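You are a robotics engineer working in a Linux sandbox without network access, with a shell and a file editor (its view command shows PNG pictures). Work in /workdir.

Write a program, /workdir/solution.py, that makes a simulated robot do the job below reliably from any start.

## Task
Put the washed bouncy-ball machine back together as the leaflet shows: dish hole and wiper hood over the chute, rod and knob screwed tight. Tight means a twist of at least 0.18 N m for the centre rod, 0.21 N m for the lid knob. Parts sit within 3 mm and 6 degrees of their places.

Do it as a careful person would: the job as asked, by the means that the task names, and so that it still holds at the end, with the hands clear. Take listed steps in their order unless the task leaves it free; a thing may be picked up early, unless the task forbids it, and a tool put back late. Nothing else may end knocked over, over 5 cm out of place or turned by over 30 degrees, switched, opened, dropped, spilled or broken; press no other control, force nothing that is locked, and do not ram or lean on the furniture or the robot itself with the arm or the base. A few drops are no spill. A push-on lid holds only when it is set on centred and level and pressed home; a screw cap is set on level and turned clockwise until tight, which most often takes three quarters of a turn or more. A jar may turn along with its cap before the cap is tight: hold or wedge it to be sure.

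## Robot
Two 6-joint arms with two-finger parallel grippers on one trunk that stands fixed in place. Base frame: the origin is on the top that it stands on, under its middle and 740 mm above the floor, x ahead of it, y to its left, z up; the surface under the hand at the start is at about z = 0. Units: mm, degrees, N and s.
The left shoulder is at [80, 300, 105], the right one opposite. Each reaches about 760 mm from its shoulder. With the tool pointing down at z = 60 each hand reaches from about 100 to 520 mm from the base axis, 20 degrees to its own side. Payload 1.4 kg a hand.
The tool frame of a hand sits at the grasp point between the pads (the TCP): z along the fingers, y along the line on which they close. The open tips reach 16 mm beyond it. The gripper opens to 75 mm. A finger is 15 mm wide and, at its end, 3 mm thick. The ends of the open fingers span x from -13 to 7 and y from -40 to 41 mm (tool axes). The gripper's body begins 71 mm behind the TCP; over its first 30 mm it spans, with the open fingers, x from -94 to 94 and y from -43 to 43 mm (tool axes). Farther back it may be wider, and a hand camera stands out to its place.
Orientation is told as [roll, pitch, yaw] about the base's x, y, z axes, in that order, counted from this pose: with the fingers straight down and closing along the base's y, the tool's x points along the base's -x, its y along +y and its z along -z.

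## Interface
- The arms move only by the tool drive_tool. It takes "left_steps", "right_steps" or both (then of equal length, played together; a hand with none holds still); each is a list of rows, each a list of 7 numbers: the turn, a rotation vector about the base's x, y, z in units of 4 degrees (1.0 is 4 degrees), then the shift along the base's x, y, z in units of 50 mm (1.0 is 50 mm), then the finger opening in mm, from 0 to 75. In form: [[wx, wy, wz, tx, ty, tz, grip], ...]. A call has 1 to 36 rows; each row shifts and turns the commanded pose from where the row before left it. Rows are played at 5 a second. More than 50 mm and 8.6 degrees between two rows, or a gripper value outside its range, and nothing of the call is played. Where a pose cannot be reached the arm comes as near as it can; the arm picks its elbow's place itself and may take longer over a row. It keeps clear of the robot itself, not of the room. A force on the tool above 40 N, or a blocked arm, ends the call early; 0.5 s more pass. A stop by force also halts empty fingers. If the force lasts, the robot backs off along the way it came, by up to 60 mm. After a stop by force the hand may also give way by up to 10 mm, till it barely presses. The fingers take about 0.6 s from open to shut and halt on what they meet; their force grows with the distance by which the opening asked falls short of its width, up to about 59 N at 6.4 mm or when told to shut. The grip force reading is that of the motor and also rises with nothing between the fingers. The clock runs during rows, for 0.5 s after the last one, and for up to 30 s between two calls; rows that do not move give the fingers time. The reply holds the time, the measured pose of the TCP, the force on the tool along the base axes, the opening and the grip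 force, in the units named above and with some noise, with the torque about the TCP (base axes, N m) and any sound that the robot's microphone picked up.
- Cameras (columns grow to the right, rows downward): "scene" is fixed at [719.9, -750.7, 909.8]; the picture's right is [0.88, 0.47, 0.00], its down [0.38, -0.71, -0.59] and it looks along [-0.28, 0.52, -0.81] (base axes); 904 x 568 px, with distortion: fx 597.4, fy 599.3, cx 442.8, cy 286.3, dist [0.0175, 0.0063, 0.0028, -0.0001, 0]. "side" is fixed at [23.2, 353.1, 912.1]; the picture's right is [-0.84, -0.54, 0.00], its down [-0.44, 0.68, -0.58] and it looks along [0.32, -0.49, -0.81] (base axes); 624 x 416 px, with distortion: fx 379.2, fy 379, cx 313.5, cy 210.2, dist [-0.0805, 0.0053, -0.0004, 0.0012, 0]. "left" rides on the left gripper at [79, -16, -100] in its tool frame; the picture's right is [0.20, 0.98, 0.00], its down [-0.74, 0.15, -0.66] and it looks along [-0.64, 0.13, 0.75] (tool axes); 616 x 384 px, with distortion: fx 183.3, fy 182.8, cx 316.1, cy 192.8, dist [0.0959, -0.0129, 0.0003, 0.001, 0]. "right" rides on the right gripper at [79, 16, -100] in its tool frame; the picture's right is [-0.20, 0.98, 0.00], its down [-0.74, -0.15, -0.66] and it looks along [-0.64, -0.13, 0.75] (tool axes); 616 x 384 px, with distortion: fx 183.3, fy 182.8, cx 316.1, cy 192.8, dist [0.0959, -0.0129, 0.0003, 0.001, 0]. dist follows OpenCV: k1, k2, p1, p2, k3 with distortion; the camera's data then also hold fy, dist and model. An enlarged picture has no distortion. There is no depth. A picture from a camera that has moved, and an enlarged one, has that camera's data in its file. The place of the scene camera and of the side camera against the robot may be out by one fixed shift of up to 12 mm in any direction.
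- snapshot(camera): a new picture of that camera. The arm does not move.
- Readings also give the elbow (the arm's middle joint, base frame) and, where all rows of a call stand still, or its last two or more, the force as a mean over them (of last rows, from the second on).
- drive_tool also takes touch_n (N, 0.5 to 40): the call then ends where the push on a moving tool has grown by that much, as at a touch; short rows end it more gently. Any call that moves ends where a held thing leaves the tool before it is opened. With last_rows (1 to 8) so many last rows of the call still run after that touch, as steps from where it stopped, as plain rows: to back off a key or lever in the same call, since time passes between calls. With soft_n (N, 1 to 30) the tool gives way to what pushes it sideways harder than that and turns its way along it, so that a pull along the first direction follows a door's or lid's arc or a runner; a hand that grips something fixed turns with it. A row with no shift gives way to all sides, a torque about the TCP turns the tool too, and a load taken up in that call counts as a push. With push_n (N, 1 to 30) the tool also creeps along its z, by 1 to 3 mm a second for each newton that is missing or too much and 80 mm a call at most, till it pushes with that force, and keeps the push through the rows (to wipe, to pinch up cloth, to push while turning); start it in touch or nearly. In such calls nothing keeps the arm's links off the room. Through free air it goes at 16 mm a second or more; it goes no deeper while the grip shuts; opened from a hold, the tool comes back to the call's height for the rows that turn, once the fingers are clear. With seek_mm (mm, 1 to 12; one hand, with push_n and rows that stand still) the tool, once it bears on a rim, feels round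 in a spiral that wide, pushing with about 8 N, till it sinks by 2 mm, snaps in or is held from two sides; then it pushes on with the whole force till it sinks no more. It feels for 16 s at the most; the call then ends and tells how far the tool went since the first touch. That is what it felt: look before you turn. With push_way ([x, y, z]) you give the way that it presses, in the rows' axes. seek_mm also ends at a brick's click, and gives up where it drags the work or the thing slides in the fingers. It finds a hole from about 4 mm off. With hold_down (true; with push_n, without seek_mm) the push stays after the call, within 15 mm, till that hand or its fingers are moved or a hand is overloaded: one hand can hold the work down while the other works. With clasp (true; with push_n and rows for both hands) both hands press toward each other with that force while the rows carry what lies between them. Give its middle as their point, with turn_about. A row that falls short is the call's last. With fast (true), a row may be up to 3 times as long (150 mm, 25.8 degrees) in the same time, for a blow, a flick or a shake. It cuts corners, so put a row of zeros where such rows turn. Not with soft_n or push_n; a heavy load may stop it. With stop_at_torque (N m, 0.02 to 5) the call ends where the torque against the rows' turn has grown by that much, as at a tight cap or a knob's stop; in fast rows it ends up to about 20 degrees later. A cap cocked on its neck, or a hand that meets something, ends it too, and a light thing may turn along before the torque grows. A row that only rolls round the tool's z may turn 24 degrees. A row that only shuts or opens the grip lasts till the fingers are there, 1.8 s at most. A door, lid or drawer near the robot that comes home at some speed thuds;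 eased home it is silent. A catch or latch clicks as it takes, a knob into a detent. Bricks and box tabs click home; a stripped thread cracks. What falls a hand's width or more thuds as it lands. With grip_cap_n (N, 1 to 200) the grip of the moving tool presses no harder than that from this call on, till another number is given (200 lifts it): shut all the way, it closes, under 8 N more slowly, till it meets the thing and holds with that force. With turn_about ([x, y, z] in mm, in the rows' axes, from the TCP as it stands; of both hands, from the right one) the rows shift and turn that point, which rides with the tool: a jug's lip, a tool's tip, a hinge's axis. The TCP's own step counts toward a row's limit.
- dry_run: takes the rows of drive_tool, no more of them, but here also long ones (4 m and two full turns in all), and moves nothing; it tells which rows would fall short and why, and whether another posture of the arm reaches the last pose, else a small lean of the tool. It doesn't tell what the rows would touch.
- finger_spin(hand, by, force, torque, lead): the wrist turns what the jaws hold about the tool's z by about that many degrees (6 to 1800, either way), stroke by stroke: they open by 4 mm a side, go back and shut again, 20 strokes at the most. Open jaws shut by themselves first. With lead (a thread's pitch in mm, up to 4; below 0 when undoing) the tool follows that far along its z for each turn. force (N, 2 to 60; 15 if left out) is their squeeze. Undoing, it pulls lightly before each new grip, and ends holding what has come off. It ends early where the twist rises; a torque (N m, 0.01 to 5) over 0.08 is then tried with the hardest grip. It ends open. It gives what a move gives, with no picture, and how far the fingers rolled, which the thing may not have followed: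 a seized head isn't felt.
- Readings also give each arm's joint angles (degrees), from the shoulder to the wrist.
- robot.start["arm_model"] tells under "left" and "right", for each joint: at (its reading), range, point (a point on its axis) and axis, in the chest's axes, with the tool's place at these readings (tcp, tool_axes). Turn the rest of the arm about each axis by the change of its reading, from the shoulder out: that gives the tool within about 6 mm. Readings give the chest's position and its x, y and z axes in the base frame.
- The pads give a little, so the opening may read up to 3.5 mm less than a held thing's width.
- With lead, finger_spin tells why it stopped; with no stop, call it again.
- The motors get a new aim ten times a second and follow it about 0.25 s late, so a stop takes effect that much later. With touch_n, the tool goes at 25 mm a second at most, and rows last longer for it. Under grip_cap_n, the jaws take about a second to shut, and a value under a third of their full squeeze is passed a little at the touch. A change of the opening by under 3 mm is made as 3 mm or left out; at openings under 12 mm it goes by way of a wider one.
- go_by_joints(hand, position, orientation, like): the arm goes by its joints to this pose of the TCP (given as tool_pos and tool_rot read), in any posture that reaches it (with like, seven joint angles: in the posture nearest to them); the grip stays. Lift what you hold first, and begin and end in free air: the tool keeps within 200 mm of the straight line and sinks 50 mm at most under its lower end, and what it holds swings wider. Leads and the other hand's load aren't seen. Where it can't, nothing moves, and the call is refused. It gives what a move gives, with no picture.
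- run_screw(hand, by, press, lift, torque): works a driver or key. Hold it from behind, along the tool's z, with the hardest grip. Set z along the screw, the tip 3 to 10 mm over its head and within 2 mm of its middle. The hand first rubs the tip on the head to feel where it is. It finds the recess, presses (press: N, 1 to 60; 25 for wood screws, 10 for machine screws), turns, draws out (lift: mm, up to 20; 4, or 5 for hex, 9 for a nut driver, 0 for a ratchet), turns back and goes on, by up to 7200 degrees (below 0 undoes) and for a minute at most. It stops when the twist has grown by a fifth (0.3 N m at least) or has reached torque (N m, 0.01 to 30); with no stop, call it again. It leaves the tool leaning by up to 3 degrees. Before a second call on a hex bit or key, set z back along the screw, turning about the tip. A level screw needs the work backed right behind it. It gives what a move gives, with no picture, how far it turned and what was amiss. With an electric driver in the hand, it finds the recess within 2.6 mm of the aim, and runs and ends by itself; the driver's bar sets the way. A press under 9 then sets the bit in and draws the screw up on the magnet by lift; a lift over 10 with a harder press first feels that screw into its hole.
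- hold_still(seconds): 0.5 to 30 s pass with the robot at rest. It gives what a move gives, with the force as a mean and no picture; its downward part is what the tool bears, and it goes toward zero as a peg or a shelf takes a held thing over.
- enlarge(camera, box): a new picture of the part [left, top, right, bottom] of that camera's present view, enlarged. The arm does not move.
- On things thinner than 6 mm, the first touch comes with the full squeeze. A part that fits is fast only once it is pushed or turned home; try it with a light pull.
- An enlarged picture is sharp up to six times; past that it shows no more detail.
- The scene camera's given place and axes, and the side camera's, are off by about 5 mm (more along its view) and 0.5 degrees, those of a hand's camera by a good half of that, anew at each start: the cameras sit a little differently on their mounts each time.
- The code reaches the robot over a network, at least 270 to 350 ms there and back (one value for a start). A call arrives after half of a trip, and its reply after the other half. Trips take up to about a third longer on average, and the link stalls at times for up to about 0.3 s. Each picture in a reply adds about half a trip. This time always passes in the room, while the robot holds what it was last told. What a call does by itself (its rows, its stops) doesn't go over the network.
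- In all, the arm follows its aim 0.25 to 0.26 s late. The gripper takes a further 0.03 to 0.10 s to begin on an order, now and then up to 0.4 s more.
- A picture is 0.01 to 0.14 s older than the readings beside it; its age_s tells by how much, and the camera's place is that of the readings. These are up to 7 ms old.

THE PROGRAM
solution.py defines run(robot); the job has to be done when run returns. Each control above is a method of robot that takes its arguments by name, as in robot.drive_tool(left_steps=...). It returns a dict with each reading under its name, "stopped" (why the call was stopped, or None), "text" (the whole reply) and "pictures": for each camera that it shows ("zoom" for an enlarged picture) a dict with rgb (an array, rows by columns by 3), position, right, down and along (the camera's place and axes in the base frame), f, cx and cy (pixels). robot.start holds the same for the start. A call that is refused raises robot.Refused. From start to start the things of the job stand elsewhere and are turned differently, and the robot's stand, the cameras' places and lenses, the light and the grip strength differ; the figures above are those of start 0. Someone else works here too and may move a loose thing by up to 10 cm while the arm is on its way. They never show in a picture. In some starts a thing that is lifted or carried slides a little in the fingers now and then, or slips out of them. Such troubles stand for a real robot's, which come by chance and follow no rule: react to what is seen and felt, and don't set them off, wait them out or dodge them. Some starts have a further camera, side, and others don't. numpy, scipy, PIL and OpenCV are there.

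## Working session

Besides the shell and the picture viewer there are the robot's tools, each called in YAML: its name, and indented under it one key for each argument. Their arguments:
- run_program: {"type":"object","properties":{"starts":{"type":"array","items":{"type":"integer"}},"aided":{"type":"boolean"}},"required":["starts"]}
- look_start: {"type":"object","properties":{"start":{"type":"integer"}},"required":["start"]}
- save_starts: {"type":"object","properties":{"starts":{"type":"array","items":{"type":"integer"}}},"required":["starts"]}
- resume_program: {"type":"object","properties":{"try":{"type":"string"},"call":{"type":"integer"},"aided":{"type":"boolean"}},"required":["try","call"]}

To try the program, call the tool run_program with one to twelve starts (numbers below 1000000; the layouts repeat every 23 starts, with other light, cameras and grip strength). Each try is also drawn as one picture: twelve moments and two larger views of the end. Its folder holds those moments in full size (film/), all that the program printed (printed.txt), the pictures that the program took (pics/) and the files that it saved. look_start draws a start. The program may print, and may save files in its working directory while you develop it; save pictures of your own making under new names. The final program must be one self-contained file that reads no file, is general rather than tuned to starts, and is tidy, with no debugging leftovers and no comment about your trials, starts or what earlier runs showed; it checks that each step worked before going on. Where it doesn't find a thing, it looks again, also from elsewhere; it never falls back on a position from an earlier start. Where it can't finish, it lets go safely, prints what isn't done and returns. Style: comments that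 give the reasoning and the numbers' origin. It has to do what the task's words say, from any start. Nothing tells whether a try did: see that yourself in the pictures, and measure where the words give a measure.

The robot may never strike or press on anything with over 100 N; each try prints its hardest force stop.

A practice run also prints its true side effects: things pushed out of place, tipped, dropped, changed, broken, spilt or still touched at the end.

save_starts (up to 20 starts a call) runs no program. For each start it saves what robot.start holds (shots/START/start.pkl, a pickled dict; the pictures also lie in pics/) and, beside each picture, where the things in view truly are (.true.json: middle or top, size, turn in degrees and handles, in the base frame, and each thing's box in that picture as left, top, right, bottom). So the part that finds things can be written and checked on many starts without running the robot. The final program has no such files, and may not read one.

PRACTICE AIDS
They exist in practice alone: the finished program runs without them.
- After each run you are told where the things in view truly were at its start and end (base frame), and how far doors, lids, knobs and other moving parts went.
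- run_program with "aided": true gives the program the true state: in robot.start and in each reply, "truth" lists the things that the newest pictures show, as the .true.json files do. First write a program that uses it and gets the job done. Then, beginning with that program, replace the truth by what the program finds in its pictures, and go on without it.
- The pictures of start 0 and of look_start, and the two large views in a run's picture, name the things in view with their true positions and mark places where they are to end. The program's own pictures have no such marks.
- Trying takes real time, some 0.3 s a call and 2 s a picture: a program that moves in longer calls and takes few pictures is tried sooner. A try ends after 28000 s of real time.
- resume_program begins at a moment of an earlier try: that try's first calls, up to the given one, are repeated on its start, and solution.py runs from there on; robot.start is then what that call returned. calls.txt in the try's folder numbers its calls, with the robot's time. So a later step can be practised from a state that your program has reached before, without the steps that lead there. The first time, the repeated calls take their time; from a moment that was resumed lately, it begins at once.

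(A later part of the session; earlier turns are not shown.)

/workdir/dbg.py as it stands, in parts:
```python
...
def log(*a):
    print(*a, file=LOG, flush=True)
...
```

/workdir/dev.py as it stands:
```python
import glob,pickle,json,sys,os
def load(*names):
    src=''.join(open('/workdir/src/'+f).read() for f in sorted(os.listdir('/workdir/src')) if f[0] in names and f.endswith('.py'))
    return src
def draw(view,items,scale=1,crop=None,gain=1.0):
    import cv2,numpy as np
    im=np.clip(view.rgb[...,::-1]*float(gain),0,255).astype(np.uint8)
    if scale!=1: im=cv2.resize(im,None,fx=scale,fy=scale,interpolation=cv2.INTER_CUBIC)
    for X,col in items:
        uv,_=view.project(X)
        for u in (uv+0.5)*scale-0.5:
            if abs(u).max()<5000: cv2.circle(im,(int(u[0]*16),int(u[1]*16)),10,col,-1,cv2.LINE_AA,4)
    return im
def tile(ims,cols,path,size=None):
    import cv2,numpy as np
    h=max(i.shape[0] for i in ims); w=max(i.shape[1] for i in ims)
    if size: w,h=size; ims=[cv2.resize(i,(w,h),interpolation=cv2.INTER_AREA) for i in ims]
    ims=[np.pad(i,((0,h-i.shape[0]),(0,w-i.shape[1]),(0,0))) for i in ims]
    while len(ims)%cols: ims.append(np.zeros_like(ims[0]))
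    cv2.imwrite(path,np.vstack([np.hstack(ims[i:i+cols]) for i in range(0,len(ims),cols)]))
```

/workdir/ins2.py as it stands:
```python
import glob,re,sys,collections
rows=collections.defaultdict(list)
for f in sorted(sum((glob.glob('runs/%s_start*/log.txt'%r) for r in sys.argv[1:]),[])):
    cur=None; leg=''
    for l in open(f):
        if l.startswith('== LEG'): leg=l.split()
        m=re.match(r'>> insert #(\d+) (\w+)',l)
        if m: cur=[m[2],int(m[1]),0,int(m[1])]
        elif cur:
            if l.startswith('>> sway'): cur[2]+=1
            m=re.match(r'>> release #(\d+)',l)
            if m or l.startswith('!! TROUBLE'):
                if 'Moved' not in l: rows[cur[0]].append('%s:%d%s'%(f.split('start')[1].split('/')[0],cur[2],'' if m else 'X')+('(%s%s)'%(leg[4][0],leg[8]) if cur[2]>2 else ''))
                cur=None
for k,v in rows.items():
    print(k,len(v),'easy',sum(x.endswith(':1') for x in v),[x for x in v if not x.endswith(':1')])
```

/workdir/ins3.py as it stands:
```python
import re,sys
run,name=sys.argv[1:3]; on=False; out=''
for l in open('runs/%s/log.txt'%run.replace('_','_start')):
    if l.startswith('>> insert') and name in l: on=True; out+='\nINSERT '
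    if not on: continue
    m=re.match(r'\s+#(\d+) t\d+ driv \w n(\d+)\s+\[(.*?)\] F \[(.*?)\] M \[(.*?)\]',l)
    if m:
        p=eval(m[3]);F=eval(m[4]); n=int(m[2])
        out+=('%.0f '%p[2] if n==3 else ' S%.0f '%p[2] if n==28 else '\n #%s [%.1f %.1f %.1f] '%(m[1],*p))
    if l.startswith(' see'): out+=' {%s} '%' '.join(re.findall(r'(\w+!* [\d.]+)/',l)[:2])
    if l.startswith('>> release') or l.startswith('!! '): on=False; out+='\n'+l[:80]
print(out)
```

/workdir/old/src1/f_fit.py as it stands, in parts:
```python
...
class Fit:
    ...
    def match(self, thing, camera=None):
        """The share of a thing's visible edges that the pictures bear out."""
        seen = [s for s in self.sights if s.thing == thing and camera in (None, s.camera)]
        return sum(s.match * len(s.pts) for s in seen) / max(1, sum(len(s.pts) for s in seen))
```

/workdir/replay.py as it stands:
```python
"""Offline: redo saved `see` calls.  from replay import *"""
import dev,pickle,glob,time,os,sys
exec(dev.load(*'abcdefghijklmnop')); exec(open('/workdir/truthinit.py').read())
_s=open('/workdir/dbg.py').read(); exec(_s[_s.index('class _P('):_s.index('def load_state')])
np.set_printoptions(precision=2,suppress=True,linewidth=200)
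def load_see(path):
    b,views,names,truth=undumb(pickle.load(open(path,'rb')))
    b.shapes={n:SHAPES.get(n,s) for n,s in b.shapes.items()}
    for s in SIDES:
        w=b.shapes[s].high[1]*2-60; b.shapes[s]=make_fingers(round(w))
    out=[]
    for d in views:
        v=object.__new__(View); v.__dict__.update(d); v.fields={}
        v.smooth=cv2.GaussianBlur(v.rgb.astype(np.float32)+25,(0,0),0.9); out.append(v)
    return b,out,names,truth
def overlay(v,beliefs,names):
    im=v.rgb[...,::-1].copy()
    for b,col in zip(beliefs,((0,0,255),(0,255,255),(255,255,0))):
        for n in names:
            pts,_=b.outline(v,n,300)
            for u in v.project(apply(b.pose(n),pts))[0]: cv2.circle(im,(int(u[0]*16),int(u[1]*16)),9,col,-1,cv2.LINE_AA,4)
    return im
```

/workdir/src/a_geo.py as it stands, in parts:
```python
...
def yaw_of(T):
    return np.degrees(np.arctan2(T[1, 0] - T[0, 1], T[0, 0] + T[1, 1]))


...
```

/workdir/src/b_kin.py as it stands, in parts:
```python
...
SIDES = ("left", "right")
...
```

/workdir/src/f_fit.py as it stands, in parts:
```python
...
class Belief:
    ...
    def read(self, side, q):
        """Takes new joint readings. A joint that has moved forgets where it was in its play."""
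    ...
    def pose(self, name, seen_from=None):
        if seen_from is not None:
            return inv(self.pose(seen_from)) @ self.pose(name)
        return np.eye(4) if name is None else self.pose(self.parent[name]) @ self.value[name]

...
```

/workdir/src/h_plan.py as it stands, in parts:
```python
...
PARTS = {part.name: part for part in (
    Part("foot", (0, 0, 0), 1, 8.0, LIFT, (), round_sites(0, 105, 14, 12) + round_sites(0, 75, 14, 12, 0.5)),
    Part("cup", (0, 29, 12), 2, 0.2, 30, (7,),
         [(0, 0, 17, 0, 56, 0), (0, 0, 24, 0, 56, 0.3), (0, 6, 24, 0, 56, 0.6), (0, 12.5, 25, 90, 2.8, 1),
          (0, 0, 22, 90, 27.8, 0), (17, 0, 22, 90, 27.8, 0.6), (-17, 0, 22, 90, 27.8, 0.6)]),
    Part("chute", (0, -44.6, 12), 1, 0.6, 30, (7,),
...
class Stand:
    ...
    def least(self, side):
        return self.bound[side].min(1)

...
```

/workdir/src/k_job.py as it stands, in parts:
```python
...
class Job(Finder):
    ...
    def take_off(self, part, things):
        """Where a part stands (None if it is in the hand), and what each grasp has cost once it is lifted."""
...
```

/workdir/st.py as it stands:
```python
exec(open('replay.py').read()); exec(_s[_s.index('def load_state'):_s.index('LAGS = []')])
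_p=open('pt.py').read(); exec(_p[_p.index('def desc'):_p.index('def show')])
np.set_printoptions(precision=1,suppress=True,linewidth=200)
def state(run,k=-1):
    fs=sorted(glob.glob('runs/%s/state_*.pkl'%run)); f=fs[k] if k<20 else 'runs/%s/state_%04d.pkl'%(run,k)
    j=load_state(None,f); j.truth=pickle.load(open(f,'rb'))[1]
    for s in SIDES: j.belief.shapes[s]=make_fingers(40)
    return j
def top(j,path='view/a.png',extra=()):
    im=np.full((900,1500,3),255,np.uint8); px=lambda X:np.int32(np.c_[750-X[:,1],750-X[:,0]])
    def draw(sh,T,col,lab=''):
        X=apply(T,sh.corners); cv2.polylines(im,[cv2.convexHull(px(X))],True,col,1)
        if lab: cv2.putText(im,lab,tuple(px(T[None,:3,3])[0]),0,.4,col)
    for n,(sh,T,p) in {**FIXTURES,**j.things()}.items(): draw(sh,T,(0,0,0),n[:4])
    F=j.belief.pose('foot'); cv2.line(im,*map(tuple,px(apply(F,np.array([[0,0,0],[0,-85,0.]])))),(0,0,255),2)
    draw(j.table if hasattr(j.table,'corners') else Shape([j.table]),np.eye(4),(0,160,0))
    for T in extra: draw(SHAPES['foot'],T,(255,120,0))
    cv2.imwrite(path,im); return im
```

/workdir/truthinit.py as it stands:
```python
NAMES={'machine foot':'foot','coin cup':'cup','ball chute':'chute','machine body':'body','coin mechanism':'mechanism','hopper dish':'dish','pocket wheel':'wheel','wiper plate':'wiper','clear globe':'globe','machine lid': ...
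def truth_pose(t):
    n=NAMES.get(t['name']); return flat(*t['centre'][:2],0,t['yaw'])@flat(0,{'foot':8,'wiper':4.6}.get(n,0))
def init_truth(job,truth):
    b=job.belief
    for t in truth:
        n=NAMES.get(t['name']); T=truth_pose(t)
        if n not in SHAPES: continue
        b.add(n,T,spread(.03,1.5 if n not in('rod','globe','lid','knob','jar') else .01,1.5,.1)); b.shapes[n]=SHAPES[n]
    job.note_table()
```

View /workdir/view/a.png

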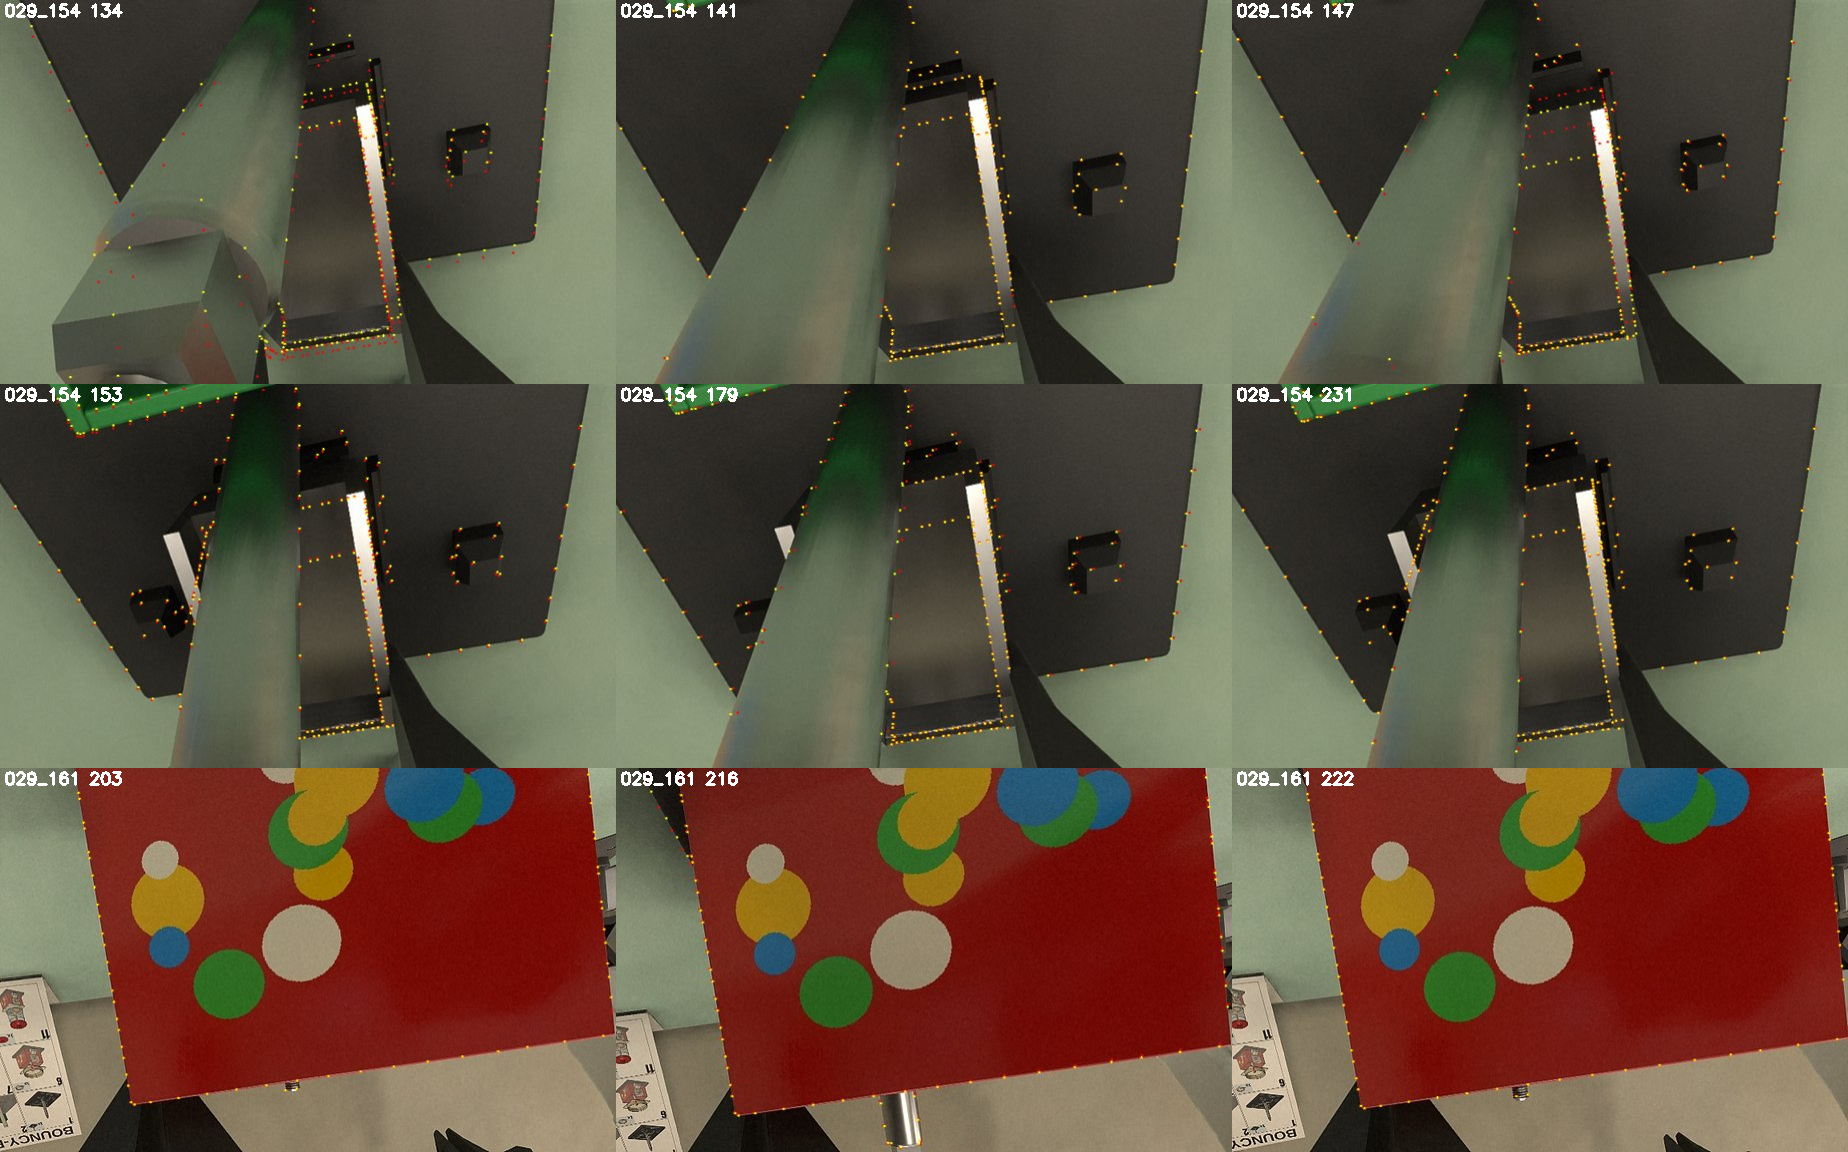

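```bash
cd /workdir; cat src/f_fit.py
```

```text
# ---------------------------------------------------------------- where everything is

def spread(tilt, yaw, xy, z):
    """Covariance of a twist, from standard deviations in degrees and mm."""
    return np.diag(np.square([tilt, tilt, yaw, xy, xy, z]))


def lever(d):
    """Maps a twist about a point to the same motion about that point plus d."""
    A = np.eye(6)
    A[3:, :3] = np.radians(np.cross(np.eye(3), d)).T
    return A


def axes_of(T):
    return np.kron(np.eye(2), T[:3, :3])


class Sight:
    """One thing in one picture: the model's edge samples and the picture's edges near them."""

    def __init__(self, view, thing):
        self.view, self.thing, self.other = view, thing, view.camera
        self.pts, self.match, self.bold = np.zeros((0, 3)), 0.0, 0.0

    def search(self, belief, reach):
        self.pts, self.normal = belief.outline(self.view, self.thing)
        if len(self.pts) < 12:
            self.pts = self.pts[:0]
            return
        self.uv, depth = self.view.project(apply(belief.pose(self.thing), self.pts))
        self.px = self.view.f / np.median(depth)
        self.offsets, self.strength = self.view.edges_across(self.uv, self.normal, int(reach * self.px) + 3)

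    def rows(self, belief, width):
        """Weighted misses and their change with a twist of the thing. width: tolerance in mm."""
        if len(self.pts) == 0:
            return np.zeros((0, 6)), np.zeros(0)
        view, T = self.view, belief.pose(self.thing)
        view.T = belief.pose(view.camera)
        X = apply(T, self.pts)
        miss = self.offsets - ((view.project(X)[0] - self.uv) * self.normal).sum(1)[:, None]
        near = self.strength * np.exp(-0.5 * (miss / max(width * self.px, 0.9)) ** 2)
        total = near.sum(1)
        miss = (near * miss).sum(1) / (total + 1e-9)
        self.match = float(near.max(1).mean())
        self.bold = float((near / (27 - 26 * self.strength)).max(1).mean())  # edges three times as strong count half
        J = view.rates(X, self.normal, T[:3, 3])
        # Errors of the model and of the edges run along whole edges, so many samples count as few.
        sigma = np.hypot(max(0.15, 0.4 * width) * self.px, 0.35) * np.sqrt(max(1.0, len(X) / 40))
        scale = np.sqrt(total / (total + 0.15)) / sigma
        return J * scale[:, None], miss * scale


class Tie:
    """A thing lies at T in the frame of another (or of the base), give or take cov (base axes)."""

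    def __init__(self, thing, other, T, cov=None, weight=None):
        self.thing, self.other, self.T = thing, other, T
        self.weight = np.linalg.inv(np.linalg.cholesky(cov)) if weight is None else weight

    def rows(self, belief, width):
        return self.weight, self.weight @ twist_to(belief.pose(self.thing), belief.pose(self.other) @ self.T)


PLAY = 0.13  # degrees by which a joint's play shifts it, depending on how it last moved


class Belief:
    """Poses of arms, cameras and things with one joint covariance: an iterated Kalman filter.

    Each pose hangs on a parent (a hand, the foot, or None for the base). An arm is known by its
    base's pose and its joints' offsets, sag and play, so each picture from a hand teaches it too.
    """

    def __init__(self):
        self.value, self.parent, self.at, self.shapes, self.q = {}, {}, {}, {}, {}
        self.P = np.zeros((0, 0))
        for side in SIDES:
            # Spreads as found by comparing hand pictures of known things with the joint readings.
            self.add(side + " base", pose(p=BASE[side]), spread(1.2, 0.1, 8, 4))
            self.add(side + " offset", np.zeros(6), np.diag(np.square([1.6, 1.6, 1.6, 2, 1.6, 3])))
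            self.add(side + " sag", np.zeros(6), np.diag(np.square([0, 0.1, 0.1, 0.4, 0.8, 3])))
            self.add(side + " play", np.zeros(6), np.eye(6) * PLAY ** 2)
            self.parent[side] = side + " base"

    def copy(self):
        twin = copy.copy(self)
        twin.__dict__.update({key: item.copy() for key, item in vars(self).items()})
        return twin

    def add(self, name, value, cov, parent=None):
        """Sets a pose afresh, independent of all else; cov is in the parent's axes."""
        if name not in self.at:
            self.at[name] = slice(len(self.P), len(self.P) + 6)
            self.P = np.pad(self.P, (0, 6))
        i = self.at[name]
        self.P[i], self.P[:, i] = 0, 0
        self.P[i, i] = cov
        self.value[name], self.parent[name] = value, parent

    def blur(self, name, cov):
        """The thing may have moved by cov (base axes)."""
        R = axes_of(self.pose(self.parent[name]))
        self.P[self.at[name], self.at[name]] += R.T @ cov @ R

    def attach(self, name, parent):
        A = np.eye(len(self.P))
        A[self.at[name]] = axes_of(self.pose(parent)).T @ self.jac(name, parent)
        self.P = A @ self.P @ A.T
        self.value[name], self.parent[name] = self.pose(name, parent), parent

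    def read(self, side, q):
        """Takes new joint readings. A joint that has moved forgets where it was in its play."""
        keep, i = np.exp(-np.abs(q - self.q.get(side, q)) / 1.0), self.at[side + " play"]
        self.P[i] *= keep[:, None]
        self.P[:, i] *= keep
        self.P[i, i] += np.diag(1 - keep ** 2) * PLAY ** 2
        self.value[side + " play"] = self.value[side + " play"] * keep
        self.q[side] = q
        self.value[side + " weight"] = gravity(side, q)
        self.refresh()

    def refresh(self):
        for side, q in self.q.items():
            self.value[side] = pose(p=-BASE[side]) @ chain(side, q + self.linkage(side).offset)[6]

    def linkage(self, side):
        offset, sag, play, weight = (self.value[side + key] for key in (" offset", " sag", " play", " weight"))
        return Linkage(side, self.value[side + " base"] @ pose(p=-BASE[side]), offset + sag * weight + play)

    def pose(self, name, seen_from=None):
        if seen_from is not None:
            return inv(self.pose(seen_from)) @ self.pose(name)
        return np.eye(4) if name is None else self.pose(self.parent[name]) @ self.value[name]

    def jac(self, name, other=None):
        """How a pose twists (base axes) with the unknowns, by itself or against another."""
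        J, origin = np.zeros((6, len(self.P))), self.pose(name)[:3, 3]
        for link, sign in ((name, 1), (other, -1)):
            while link is not None:
                part = sign * lever(origin - self.pose(link)[:3, 3]) @ axes_of(self.pose(self.parent[link]))
                if link in SIDES:
                    part = part @ jacobian(link, self.q[link] + self.linkage(link).offset)
                    for key, scale in ((" offset", 1), (" play", 1), (" sag", self.value[link + " weight"])):
                        J[:, self.at[link + key]] += part * scale
                else:
                    J[:, self.at[link]] += part
                link = self.parent[link]
        return J

    def cov(self, name, other=None):
        J = self.jac(name, other)
        return J @ self.P @ J.T

    def step(self, prior, facts, width=0.0):
        """One Gauss-Newton step toward the best mix of the prior belief and the facts."""
        if not facts:
            return
        rows = [fact.rows(self, width) for fact in facts]
        J = np.vstack([self.jac(fact.thing, fact.other) for fact in facts])
        H = block_diag(*[A.T @ A for A, _ in rows])
        x = np.concatenate([twist_to(prior.value[n], self.value[n]) if self.value[n].ndim == 2
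                            else self.value[n] - prior.value[n] for n in self.at])
        PJ = prior.P @ J.T
        gain = PJ @ np.linalg.inv(np.eye(len(J)) + H @ J @ PJ)
        x = gain @ (np.concatenate([A.T @ miss for A, miss in rows]) + H @ J @ x)
        for n, i in self.at.items():
            self.value[n] = twisted(prior.value[n], x[i]) if self.value[n].ndim == 2 else prior.value[n] + x[i]
        P = prior.P - gain @ H @ PJ.T
        self.P = (P + P.T) / 2
        self.refresh()

    def learn(self, *facts):
        self.step(self.copy(), facts)

    def outline(self, view, name, most=500):
        view.T = self.pose(view.camera)
        toward = lambda n: apply(self.pose(n), self.shapes[n].middle) - view.T[:3, 3]
        size = lambda n: np.arcsin(min(1.0, self.shapes[n].radius / norm(toward(n))))
        others = [apply(self.pose(n), shape.tris) for n, shape in self.shapes.items() if n != name and not shape.clear
                  and unit(toward(n)) @ unit(toward(name)) > np.cos(size(n) + size(name))]
        return view.outline(self.shapes[name], self.pose(name), others, most)

    def lines(self, view, group):
        """Some 200 edge samples of these things, in the base frame, with their normals in the picture."""
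        lines = [(self.pose(n), *self.outline(view, n, 150)) for n in group]
        X, normal = np.vstack([apply(T, pts) for T, pts, _ in lines]), np.vstack([n for *_, n in lines])
        return X[::len(X) // 200 + 1], normal[::len(X) // 200 + 1]

    def in_view(self, view, group):
        """The share of these things that is in the picture and not hidden by anything else."""
        view.T = self.pose(view.camera)
        X = np.vstack([apply(self.pose(n), cover(self.shapes[n])[:, :3]) for n in group])
        X = X[::len(X) // 150 + 1]
        uv, depth = view.project(X)
        others = [apply(self.pose(n), shape.tris) for n, shape in self.shapes.items() if n not in group and not shape.clear]
        free = ~behind_balls(X, view.T[:3, 3], view.arms) & ~hidden(X, view.T[:3, 3], np.vstack(others))
        return float((view.shows(uv) & (depth > 20) & free).mean())

    def catch(self, view, group):
        """Searches a picture for things that move as one, as far as they may be off: many poses are
        drawn by chance, and the best are varied while the picture's edges are made sharper."""
        X, normal = self.lines(view, group)
        if len(X) < 20:
            return None
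        T = self.pose(group[0])
        px = view.f / np.median(view.project(X)[1])
        J = view.rates(X, normal, T[:3, 3]) / (px * np.sqrt(len(X)))
        # The doubt is split into independent ways to move, each with the mm by which it shifts the edges.
        root = np.linalg.cholesky(self.cov(group[0], view.camera) + 1e-6 * np.eye(6))
        _, shift, ways = np.linalg.svd(J @ root, full_matrices=False)
        if shift[0] < 0.6:
            return None
        ways = ways @ root.T
        rng = np.random.default_rng(0)
        x = 1.5 * rng.normal(size=(int(np.clip(4 * np.prod(1 + 2.5 * shift), 600, 20000)), 6)) * (shift > 0.3)
        for blur in (2.0, 1.4, 1.0, 0.7, 0.5):
            moves = x @ ways
            points = X + moves[:, None, 3:] + np.cross(np.radians(moves[:, None, :3]), X - T[:3, 3])
            score = view.agreement(points, normal, blur * px)
            x = x[np.argsort(0.006 * score.max() * (x * x).sum(1) - score)[:30]]
            best = x[0]
            x = np.vstack([x, np.repeat(x, 25, 0) + rng.normal(size=(750, 6)) * np.minimum(0.5, 0.4 * blur / shift)])
        return Tie(group[0], view.camera, inv(view.T) @ twisted(T, best @ ways), weight=J / 0.5)

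    def fitted(self, view, names, wide=True):
        """The belief after pulling these things onto a picture's edges, and the sights that did it."""
        trial, hints, groups = self.copy(), [], {}
        for name in names if wide else []:
            groups.setdefault("foot" if self.parent[name] == "foot" else name, []).append(name)
        for group in groups.values():
            hint = trial.catch(view, group)
            if hint is not None:
                hints.append(hint)
                trial.step(self, hints)
        sights = [Sight(view, name) for name in names]
        for widths in ((1.6, 1.3, 1.0, 0.8), (0.6, 0.45, 0.3, 0.3, 0.25, 0.25)):
            for sight in sights:
                sight.search(trial, 2.5 * widths[0])
            for width in widths:
                trial.step(self, sights, width)
        return trial, sights
```

```bash
cd /workdir; cat > /tmp/t.py <<'EOF'
exec(open('replay.py').read())
import re
for s in (151,152,154,155,157,158,159,160,161,162):
    run='029_start%d'%s; L=open('runs/%s/log.txt'%run).read()
    legs=[(int(a),b,c) for a,b,c in re.findall(r'== LEG #(\d+) (\w+) .*?(sweep|seat)',L)]
    marks={b+c:a for a,b,c in legs}; out=[]
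    fs=[(int(f[-8:-4]),f) for f in sorted(glob.glob('runs/%s/v/*.pkl'%run))]
    def at(n):
        k,f=max(x for x in fs if x[0]<=n); b=load_see(f)[0]
        T=b.pose('wiper','foot'); return '%.1f'%yaw_of(T)
    a,g,k=marks['rodsweep'],marks['globeseat'],marks['knobsweep']; e=fs[-1][0]
    print(s,'rod',[at(int(a+(g-a)*t)) for t in (0,.5,.7,.8,.9,1)],'knob',[at(int(k+(e-k)*t)) for t in (0,.5,.8,.9,1)])
EOF
python3 - < /tmp/t.py; python3 tlog.py 2>&1 | head -3; cat tlog.py | head -30
```

```text
151 rod ['-0.2', '-0.1', '-0.0', '0.1', '-5.1', '-5.3'] knob ['-5.1', '-4.9', '-4.9', '-4.9', '-4.9']
152 rod ['-0.2', '-0.4', '-0.4', '-1.0', '-3.4', '-4.6'] knob ['-5.0', '-5.0', '-5.0', '-5.0', '-5.0']
154 rod ['0.2', '0.5', '0.3', '-0.2', '-2.5', '-4.7'] knob ['-4.9', '-4.9', '-4.9', '-4.9', '-4.9']
155 rod ['-0.0', '-0.1', '-0.1', '-3.1', '-5.4', '-4.4'] knob ['-4.1', '-4.4', '-4.4', '-4.4', '-4.4']
157 rod ['0.4', '0.5', '0.5', '-0.1', '-4.4', '-5.2'] knob ['-5.6', '-5.5', '-5.5', '-5.5', '-5.5']
158 rod ['-0.6', '-0.7', '-0.5', '-1.8', '-5.7', '-5.8'] knob ['-4.9', '-5.0', '-4.9', '-4.9', '-4.9']
159 rod ['0.1', '-0.0', '-1.1', '-3.1', '-4.1', '-3.8'] knob ['-4.4', '-5.0', '-5.0', '-5.0', '-5.0']
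160 rod ['0.1', '-0.2', '-0.3', '-0.4', '-3.4', '-5.6'] knob ['-5.3', '-5.8', '-5.8', '-5.8', '-5.8']
161 rod ['-0.4', '0.2', '-0.3', '-0.5', '-0.6', '-0.7'] knob ['-1.7', '-1.8', '-1.8', '-1.8', '-1.8']
162 rod ['-0.1', '0.4', '0.5', '-0.1', '-5.1', '-4.9'] knob ['-4.3', '-4.8', '-4.8', '-4.8', '-4.8']
import sys,re,pickle,glob
def show(run,name,tail=26):
    L=open('runs/%s/log.txt'%run).read().split('\n')
    i=max(k for k,l in enumerate(L) if l.startswith('>> tighten') and name in l)
    j=next((k for k in range(i+1,len(L)) if L[k].startswith('== ')),len(L))
    out=[];cur=''
    for l in L[i:j]:
        m=re.match(r'  #(\d+) t\d+ driv (\w) n(\d+) (\{.*\})? .*M \[(.*?), (.*?), (.*?)\] w (\S+) (.*)',l)
        if m and m[4] and 'stop_at' in m[4]: cur+=' %.2f%s'%(float(m[7]),'S' if m[9].strip() else '')
        m=re.match(r' see #(\d+)',l)
        if m and cur:
            t=pickle.load(open('runs/%s/v/%04d.pkl'%(run,int(m[1])),'rb'))[3]
            f=t['foot']['yaw']; w=lambda a:(a+180)%360-180
            out.append('#%s%s | z %.0f yaw %.0f rod %.0f wip %.0f lid %.0f foot %.0f'%(m[1],cur,t[name]['foot_top_z'][0],w(t[name]['yaw']-f),w(t['rod']['yaw']-f),w(t['wiper']['yaw']-f),w(t['lid']['yaw']-f),f)); cur=''
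    print(run,name,L[i-1][:100],len(out),'strokes'); print('\n'.join('   '+o for o in out[-tail:]))
for a in sys.argv[3:]: show(a,sys.argv[1],int(sys.argv[2]))
```

```bash
cd /workdir; cat > /tmp/t.py <<'EOF'
import pickle,glob,re,itertools
w=lambda a:(a+180)%360-180
for d in sorted(glob.glob('runs/02[35]_start*')):
    L=open(d+'/log.txt').read()
    legs=[(int(a),b,c) for a,b,c in re.findall(r'== LEG #(\d+) (\w+) .*?(sweep|seat)',L)]
    marks={b+c:a for a,b,c in legs}
    if 'knobsweep' not in marks: continue
    seq=[]
    for f in sorted(glob.glob(d+'/v/*.pkl')):
        n=int(f[-8:-4])
        if n<marks['rodsweep']+100: continue
        t=pickle.load(open(f,'rb'))[3]
        if 'wiper' not in t: continue
        if t['wiper']['n']!=t['foot']['n']: continue
        ph='R' if n<marks['globeseat'] else 'g' if n<marks['knobsweep'] else 'K'
        seq.append('%s%.0f/%s'%(ph,w(t['wiper']['yaw']-t['foot']['yaw']),str(int(t['wiper']['centre'][2]))[-1]))
    print(d[5:],' '.join('%s×%d'%(k,len(list(g))) for k,g in itertools.groupby(seq))[-170:], re.findall(r'twist of ([\d.]+)',open(d+'/printed.txt').read()))
t=pickle.load(open(f,'rb'))[3]; print(t['wiper'])
EOF
python3 - < /tmp/t.py
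```

```text
023_start69 R-1/2×3 R-5/2×1 R-4/2×1 R-5/2×1 R-6/2×1 R-5/2×1 g-5/2×36 K-5/2×20 K-4/2×1 K-3/2×1 []
023_start71 R0/2×2 R-4/2×1 R-5/2×2 g-5/2×37 K-5/2×22 K-4/2×1 K-3/2×2 []
023_start72 g5/2×11 g4/2×13 g3/2×15 g2/2×1 g1/2×2 K1/2×6 K0/2×1 K-2/2×1 K-6/2×16 K-6/1×2 []
023_start73 R-4/2×1 R-2/2×1 R-6/2×1 R-6/1×1 R-7/1×1 g-7/1×11 g-5/1×1 g-4/1×23 g2/1×5 g5/1×1 K2/1×5 K4/1×1 K5/1×1 K4/1×1 K3/1×4 K4/1×2 K5/1×1 K4/1×2 K1/1×2 K-6/1×2 []
023_start74 R0/2×2 R-2/2×1 R-6/2×1 R-6/1×2 g-6/1×41 K-6/1×19 K-6/2×1 K-5/2×1 K-4/2×2 []
023_start76 R-4/2×1 R1/2×1 R5/2×1 g5/2×11 g4/2×23 g3/2×11 g2/2×1 K2/2×4 K1/2×4 K0/2×1 K-1/2×1 K-6/2×22 K-6/1×1 K-7/1×1 K-6/1×1 []
023_start78 R-1/2×1 R-3/2×1 R-6/2×1 R-6/1×1 g-6/1×12 g-5/1×34 K-5/1×20 K-5/2×3 []
023_start83 R0/2×1 R-2/2×1 R-5/2×1 R-6/1×1 g-6/1×12 g-5/1×30 K-5/1×19 K-5/2×3 []
023_start85 R0/2×5 R-2/2×1 R-6/2×1 R-6/1×1 R-5/1×2 g-5/1×11 g-6/1×24 K-6/1×18 K-6/2×1 K-5/2×1 K-4/2×1 []
023_start87 R0/2×2 R-4/2×2 R-5/2×1 R-4/2×1 R-5/2×1 g-5/2×14 g-4/2×4 g-3/2×17 g-2/2×14 K-2/2×26 K-1/2×6 []
025_start103 R0/2×20 R-1/2×1 R-5/2×2 R-6/1×9 g-6/1×12 g-5/1×26 K-5/1×18 K-6/1×2 K-5/1×3 K-6/1×6 K-6/2×3 K-4/2×84 ['0.53', '0.64']
025_start104 R0/2×19 R-2/2×3 R-6/2×2 R-6/1×3 R-5/1×16 R-4/1×1 R-5/1×3 R-4/1×16 R-3/1×3 R-4/1×3 R-3/1×20 g-3/1×34 K-3/1×9 K-4/1×20 K-4/2×1 K-5/2×6 ['0.47', '0.36']
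025_start105 R0/2×26 R-2/2×2 R-5/2×2 R-6/1×2 R-5/1×2 R-6/1×2 R-5/1×5 g-6/1×12 g-5/1×25 K-5/1×43 K-6/2×6 K-5/2×4 K-4/2×2 ['0.52', '0.64']
025_start106 R0/2×22 R-2/2×1 R-5/2×2 R-6/1×6 R-5/1×3 g-5/1×42 K-5/1×32 K-5/2×10 ['0.45', '0.30']
025_start111 R1/2×9 R0/2×21 R-1/2×2 R-5/2×2 R-6/1×12 R-5/1×2 R-6/1×8 R-5/1×1 R-6/1×4 R-5/1×1 R-6/1×1 R-5/1×1 R-6/1×3 R-5/1×2 g-5/1×34 K-5/1×26 K-5/2×3 K-4/2×5 ['0.52', '0.35']
025_start113 R0/2×26 R-2/2×1 R-6/2×2 R-6/1×5 g-6/1×39 K-6/1×34 K-6/2×1 K-5/2×2 K-4/2×4 ['0.50', '0.44']
025_start92 R1/2×26 R-1/2×2 R-5/2×2 R-6/1×2 R-5/1×3 g-5/1×38 K-5/1×36 K-5/2×10 K-4/2×5 ['0.50', '0.37']
025_start99 R0/2×26 R-2/2×1 R-6/2×2 R-7/1×2 R-6/1×3 R-5/1×8 R-4/1×1 R-3/1×4 R-4/1×1 R-3/1×2 R-4/1×3 g-4/1×39 K-4/1×24 K-5/1×9 K-5/2×4 K-4/2×37 ['0.52', '0.30']
{'name': 'wiper plate', 'centre': [333.0, 224.0, 142.0], 'size': [44.0, 89.0, 23.0], 'yaw': -65.0, 'tilt': 1, 'foot_top_z': [130.0, 154.0], 'n': 1297}
```

```bash
cd /workdir; cat > tlog2.py <<'EOF'
import sys,re
def show(run,name,tail):
    L=open('runs/%s/log.txt'%run.replace('_','_start')).read().split('\n')
    i=max(k for k,l in enumerate(L) if l.startswith('>> tighten') and name in l)
    j=next((k for k in range(i+1,len(L)) if L[k].startswith('== ')),len(L))
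    out=[];cur=''
    for l in L[i:j]:
        m=re.match(r'  #(\d+) t\d+ driv (\w) n(\d+) (\{.*\})? .*M \[(.*?), (.*?), (.*?)\] w (\S+) (.*)',l)
        if m and m[4] and 'stop_at' in m[4]: cur+=' %d%s'%(round(100*float(m[7])),'S' if m[9].strip() else ''); w=m[8]
        if l.startswith(' see') and cur: out.append(cur); cur=''
    if cur: out.append(cur)
    print(run,' '.join(L[i-1].split()[4:15:2]),L[i-1].split()[-2],len(out),'idle',out[0],'...',' |'.join(out[-tail:]))
for a in sys.argv[3:]: show(a,sys.argv[1],int(sys.argv[2]))
EOF
python3 tlog2.py knob 6 029_{151,152,154,155,157,158,159,160,161,162}; python3 tlog2.py rod 6 029_{151,152,153,154,155,157,158,159,160,161,162}
```

```text
029_151 left 12 68 7 31.4 2.1 65 27 idle  2 3 2 2 5 ...  12 10 15 15 18 | 19 13 28 26 | 23 25 22 17 | 31 27 13 26 | 46 19 10 30 23 | 20 29 14 22
029_152 left 11 60 7 31.4 1.8 90 21 idle  6 2 5 4 5 6 ...  9 14 11 17 15 19 | 33 27 20 52 | 18 22 30 26 | 26 28 22 22 | 16 24 33 28 | 18 27 30 25
029_154 n27 -471.6, F 0.3, M -0.02, w 31 idle  -2 3 -1 2 2 6 ...  -13S | -55S | 2S | -8S | -16S | 23 23 39 33
029_155 left 11 60 7 31.4 1.8 90 31 idle  5 2 4 2 -4 4 ...  -13S | -14S | -6S | 10S | 34 30 28 31 | 25 48 47 37
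029_157 right 11 60 7 31.4 1.8 90 21 idle  0 2 2 1 5 -1 ...  12 12 13 25 | 18 14 27 33 | 26 26 19 29 | 18 26 28 25 | 24 13 35 19 | 28 21 33 29
029_158 left 11 60 7 31.4 1.8 90 21 idle  -3 1 2 5 4 9 ...  11 16 26 17 21 | 19 23 28 32 | 18 35 24 45 | 21 34 30 30 | 22 29 32 22 | 33 27 34 31
029_159 n23 -473.6, F 0.4, M 0.01, w 27 idle  1 1 10 2 6 3 2 1 ...  34 29 37 26 | -16S | 24 23 30 22 | -7S | -7S | 32 27 36 23
029_160 n25 471.7, F -0.1, M 0.04, w 21 idle  4 4 2 4 4 1 ...  17 13 7 21 19 | 17 15 24 24 | 23 30 19 20 | 23 30 27 28 | 24 27 26 18 | 21 27 21 23
029_161 n17 -471.9, F 1.1, M -0.01, w 20 idle  3 -1 0 4 2 5 ...  6 13 8 2 9 11 | 2 13 6 4 9 6 | 7 7 6 13 13 21 | 24 35 25 31 | 23 41 19 26 | 32 36 36 32
029_162 n25 -471.1, F -0.6, M 0.0, w 33 idle  6 4 5 2 0 5 ...  25 35 37 31 | -15S | -12S | 25 37 37 18 | -11S | -1S
029_151 left 3 52 5 26 2.9 65 41 idle  5 4 6 4 3 ...  6 -4 3 1 6 | 2 4 13 6 8 | 22 49 42 22 | 23 50 50 34 | 29 56 67 34 | 25 51 32 37
029_152 right 3 52 5 26 2.8 120 24 idle  4 2 3 6 2 4 3 5 ...  4 10 4 3 4 8 6 10 | -1 8 11 5 11 10 15 10 | -2 7 8 7 21 39 47 27 | 47 37 42 61 | 2S | 45 26 44 58
029_153 right 3 52 5 26 2.8 90 31 idle  7 1 3 2 2 6 ...  13 26 38 44 16 | 21 25 28 22 | 26 15 32 21 | 25 26 35 26 | 29 26 41 35 | 28 15 31 30
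029_154 right 3 52 5 26 2.8 120 24 idle  5 7 2 0 4 6 2 0 ...  11 6 3 8 6 5 4 4 | 6 7 11 9 5 6 5 6 | 3 9 8 13 23 51 39 | 35 30 42 54 | 37 24 40 46 | 7S
029_155 n28 -470.9, F -1.1, M 0.05, w 27 idle  4 5 3 1 1 -8 1 -2 ...  -12S | 1S | 1S | -5S | 57 32 60 69 | 60 35 69 49
029_157 n21 -471.7, F -0.4, M 0.0, w 31 idle  1 2 4 -1 2 5 ...  11 9 4 3 6 9 | 5 16 6 14 6 6 | 30 25 54 37 | 50 24 0S | 43 26 49 53 | 41 22 48 35
029_158 n19 -471.5, F 1.2, M 0.02, w 24 idle  5 0 6 6 4 11 0 3 ...  9 1 6 5 -5 3 8 6 | 7 12 9 9 9 10 7 9 | 6 10 7 6 41 47 21 26 | 16 36 51 28 | 14 40 50 24 | 26 28 54 24
029_159 n22 -472.5, F 1.3, M -0.02, w 29 idle  6 4 4 5 3 5 3 6 ...  -4S | -4S | -16S | -9S | 46 53 29 55 | 1S
029_160 left 3 52 5 26 2.7 90 30 idle  6 -2 5 1 1 -1 ...  5 10 13 9 0 6 | 8 10 4 7 8 4 | 5 6 9 4 13 11 | 36 27 44 46 | 52 28 59 42 | 42 27 52 50
029_161 right 3 52 5 26 2.8 90 57 idle  2 4 6 5 7 3 ...  -17S | -14S | -18S | -20S | -15S | -21S
029_162 right 3 52 5 26 2.5 90 32 idle  0 2 0 6 6 -1 ...  5 11 6 9 7 9 | 4 -3S | 30 52 37 36 | 20 51 34 42 | 22 5S | 30 0S
```

```bash
cd /workdir; python3 tlog2.py knob 40 029_{154,155,159,162,157}; python3 tlog2.py rod 60 029_{161,159}; grep -h "== LEG.*sweep" runs/029_start{154,155,159,162,161}/log.txt
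```

```text
029_154 n27 -471.6, F 0.3, M -0.02, w 31 idle  -2 3 -1 2 2 6 ...  -2 3 -1 2 2 6 | 4 4 | 0 11 | 4 0 | 5 4 | 7 2 | 4 5 | 6 5 | 11 4 | 6 7 | 10 6 | 11 2 | 3 3 | 9 11 4 2 4 4 | 3 1 9 4 6 7 | 11 15 23 32 24 | 24 44 31 33 | -9S | -7S | -11S | -11S | -9S | -9S | 26 16 37 29 | 26 24 26 47 | -13S | -55S | 2S | -8S | -16S | 23 23 39 33
029_155 left 11 60 7 31.4 1.8 90 31 idle  5 2 4 2 -4 4 ...  5 2 4 2 -4 4 | 4 5 | 5 10 | 6 6 | 4 3 | 7 5 | 9 2 | 8 4 | 5 2 | 8 1 | 7 4 | -2 6 | 4 -2 | 2 10 11 5 7 7 | 10 6 6 3 3 4 | 13 11 12 12 12 14 | 20 28 25 28 | 25 24 28 29 | -17S | -13S | -3S | -13S | -20S | -22S | -19S | -13S | -14S | -6S | 10S | 34 30 28 31 | 25 48 47 37
029_159 n23 -473.6, F 0.4, M 0.01, w 27 idle  1 1 10 2 6 3 2 1 ...  1 1 10 2 6 3 2 1 | 9 2 | 8 6 | 9 5 | 14 3 | 6 7 | 12 3 | 3 6 | 10 4 | 4 7 | 13 3 11 12 10 10 6 6 | 0 9 12 12 13 18 23 28 | 24 21 29 38 | -13S | -7S | -13S | -14S | -11S | -15S | -24S | -4S | 34 29 37 26 | -16S | 24 23 30 22 | -7S | -7S | 32 27 36 23
029_162 n25 -471.1, F -0.6, M 0.0, w 33 idle  6 4 5 2 0 5 ...  6 4 5 2 0 5 | 10 7 | 9 9 | 8 8 | 8 5 | 11 8 | 11 6 | 5 5 | 9 6 | 2 7 | 5 8 | 8 2 | 6 0 4 12 4 6 | 5 7 11 13 6 7 | 5 8 4 6 5 11 | 13 10 19 17 27 | 24 51 42 42 | -6S | -21S | -12S | -9S | -11S | -15S | -12S | -16S | 13 22 38 26 | -11S | 25 35 37 31 | -15S | -12S | 25 37 37 18 | -11S | -1S
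029_157 right 11 60 7 31.4 1.8 90 21 idle  0 2 2 1 5 -1 ...  0 2 2 1 5 -1 | 3 2 | 1 2 | 3 5 | 6 8 | 3 0 | 8 6 | 7 3 | 8 5 | 12 -1 | 5 4 | 6 3 | 10 1 | 4 1 8 -2 2 3 | 10 11 2 6 5 11 | 12 12 13 25 | 18 14 27 33 | 26 26 19 29 | 18 26 28 25 | 24 13 35 19 | 28 21 33 29
029_161 right 3 52 5 26 2.8 90 57 idle  2 4 6 5 7 3 ...  2 4 6 5 7 3 | 15 3 | -1 1 | 7 3 | 9 2 | 6 5 | 10 -4 | 8 -1 | 8 1 | 7 -1 | 7 -1 | 4 1 | 10 7 | 5 1 | 4 2 | 9 6 | 6 6 | 7 1 | 5 -2 | 3 2 | 10 5 | 7 3 | 8 11 | 11 8 8 2 0 6 | 4 1 7 5 10 18 | -6S | -7S | 23 20 31 35 | 31 24 18 -14S | -7S | -9S | -18S | -14S | -10S | 24 33 24 4S | -5S | -21S | -19S | -14S | -6S | -16S | -19S | -8S | -4S | -16S | -11S | -12S | -8S | -5S | -14S | -21S | -17S | -14S | -18S | -20S | -15S | -21S
029_159 n22 -472.5, F 1.3, M -0.02, w 29 idle  6 4 4 5 3 5 3 6 ...  6 4 4 5 3 5 3 6 | 5 4 | 7 2 | 4 4 | 8 6 | 13 5 | 10 2 | 5 5 | 10 5 | 10 9 | 8 1 | 4 -3 | 9 2 | 11 5 | 8 5 | 6 0 | 12 4 | 6 4 | 9 10 4 3 3 14 5 3 | 12 6 9 8 7 3 5 4 | 7 7 13 8 49 33 50 35 | -2S | -1S | -4S | -4S | -16S | -9S | 46 53 29 55 | 1S
== LEG #644 rod right g 3 lean 52 low 5 w 26 cost 2.8 sweep 120 0s
== LEG #972 knob left g 11 lean 60 low 7 w 31.4 cost 1.8 sweep 90 0s
== LEG #469 rod left g 3 lean 52 low 5 w 26 cost 2.7 sweep 120 0s
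== LEG #840 knob left g 11 lean 60 low 7 w 31.4 cost 1.8 sweep 90 0s
== LEG #502 rod left g 4 lean 60 low 5 w 26 cost 2.9 sweep 120 0s
== LEG #857 knob left g 13 lean 76 low 7 w 31.4 cost 2.4 sweep 120 0s
== LEG #394 rod right g 3 lean 52 low 5 w 26 cost 2.5 sweep 90 0s
== LEG #789 knob left g 11 lean 60 low 7 w 31.4 cost 1.8 sweep 90 0s
== LEG #673 rod right g 3 lean 52 low 5 w 26 cost 2.8 sweep 90 0s
== LEG #1182 knob left g 13 lean 76 low 7 w 31.4 cost 2.4 sweep 90 0s
```

```bash
cd /workdir
grep -nE "== LEG|!! |>> (find|seek|misj)" runs/029_start153/log.txt | cut -c1-170 | tail -22; cat > /tmp/t.py <<'EOF'
exec(open('st.py').read())
j=state('029_start153',-1); name='knob'; part=PARTS[name]
print(j.belief.pose(name), name in j.belief.shapes)
things=j.things([name]); T=j.belief.pose(name)
here,before=j.take_off(part,things)
for side in SIDES:
    print(side,'reach',sum(np.isfinite(here.least(side))),'ok',[(g.lean,round(c,1)) for g,c in zip(part.grasps,before[side]) if np.isfinite(c)])
top(j)
EOF
python3 - < /tmp/t.py
```

```text
300:>> misjudged #243 right dish lead 0.062 -> 0.127 False
348:== LEG #281 wheel right g 49 lean 36 low 14 w 28 cost 1.0 seat 0s
353:>> misjudged #283 right wheel lead 0.000 -> 0.083 False
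357:>> misjudged #286 right wheel lead 0.083 -> 0.175 False
408:== LEG #327 wiper right g 51 lean 52 low 15 w 26 cost 4.7 seat 2s
413:>> misjudged #329 right wiper lead 0.000 -> 0.496 False
461:== LEG #367 rod right g 10 lean 36 low 25 w 8 cost 1.5 seat 0s
466:>> misjudged #369 right rod lead 0.000 -> 0.924 False
510:== LEG #403 rod right g 3 lean 52 low 5 w 26 cost 2.8 sweep 90 0s
769:== LEG #655 globe right g 22 lean 60 low 87 w 4 cost 3.3 seat 0s
775:>> misjudged #658 right globe lead 0.000 -> 0.737 False
822:== LEG #695 lid right g 8 lean 44 low 20.5 w 36 cost 1.3 seat 0s
828:>> misjudged #698 right lid lead 0.000 -> 0.883 False
878:== LEG #738 knob right g 9 lean 44 low 7 w 31.4 cost 1.9 seat 0s
883:>> misjudged #740 right knob lead 0.000 -> 0.764 False
896:!! TROUBLE in approach: Trouble('the right arm was stopped on its way: stopped in row 9 (right hand): the held thing left the tool; the commanded pose is now the meas
900:>> find #751 right knob
902:>> seek #751-752 right knob 1s score 0.00 [ 0.  0. 10.] yaw 0 tilt 0 truth {}
904:>> seek #752-754 scene knob 5s score 0.77 [586. 302.  16.] yaw -47 tilt 89 truth {}
908:>> find #755  knob
910:>> seek #755-757 scene knob 4s score 0.76 [585. 302.  16.] yaw -47 tilt 89 truth {}
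913:!! TROUBLE in next_leg: Stuck('no grasp can stand the knob up')
[[  0.    0.7   0.7 578.9]
 [ -0.    0.7  -0.7 308.7]
 [ -1.    0.    0.   15.8]
 [  0.    0.    0.    1. ]] True
left reach 2 ok []
right reach 0 ok []
```

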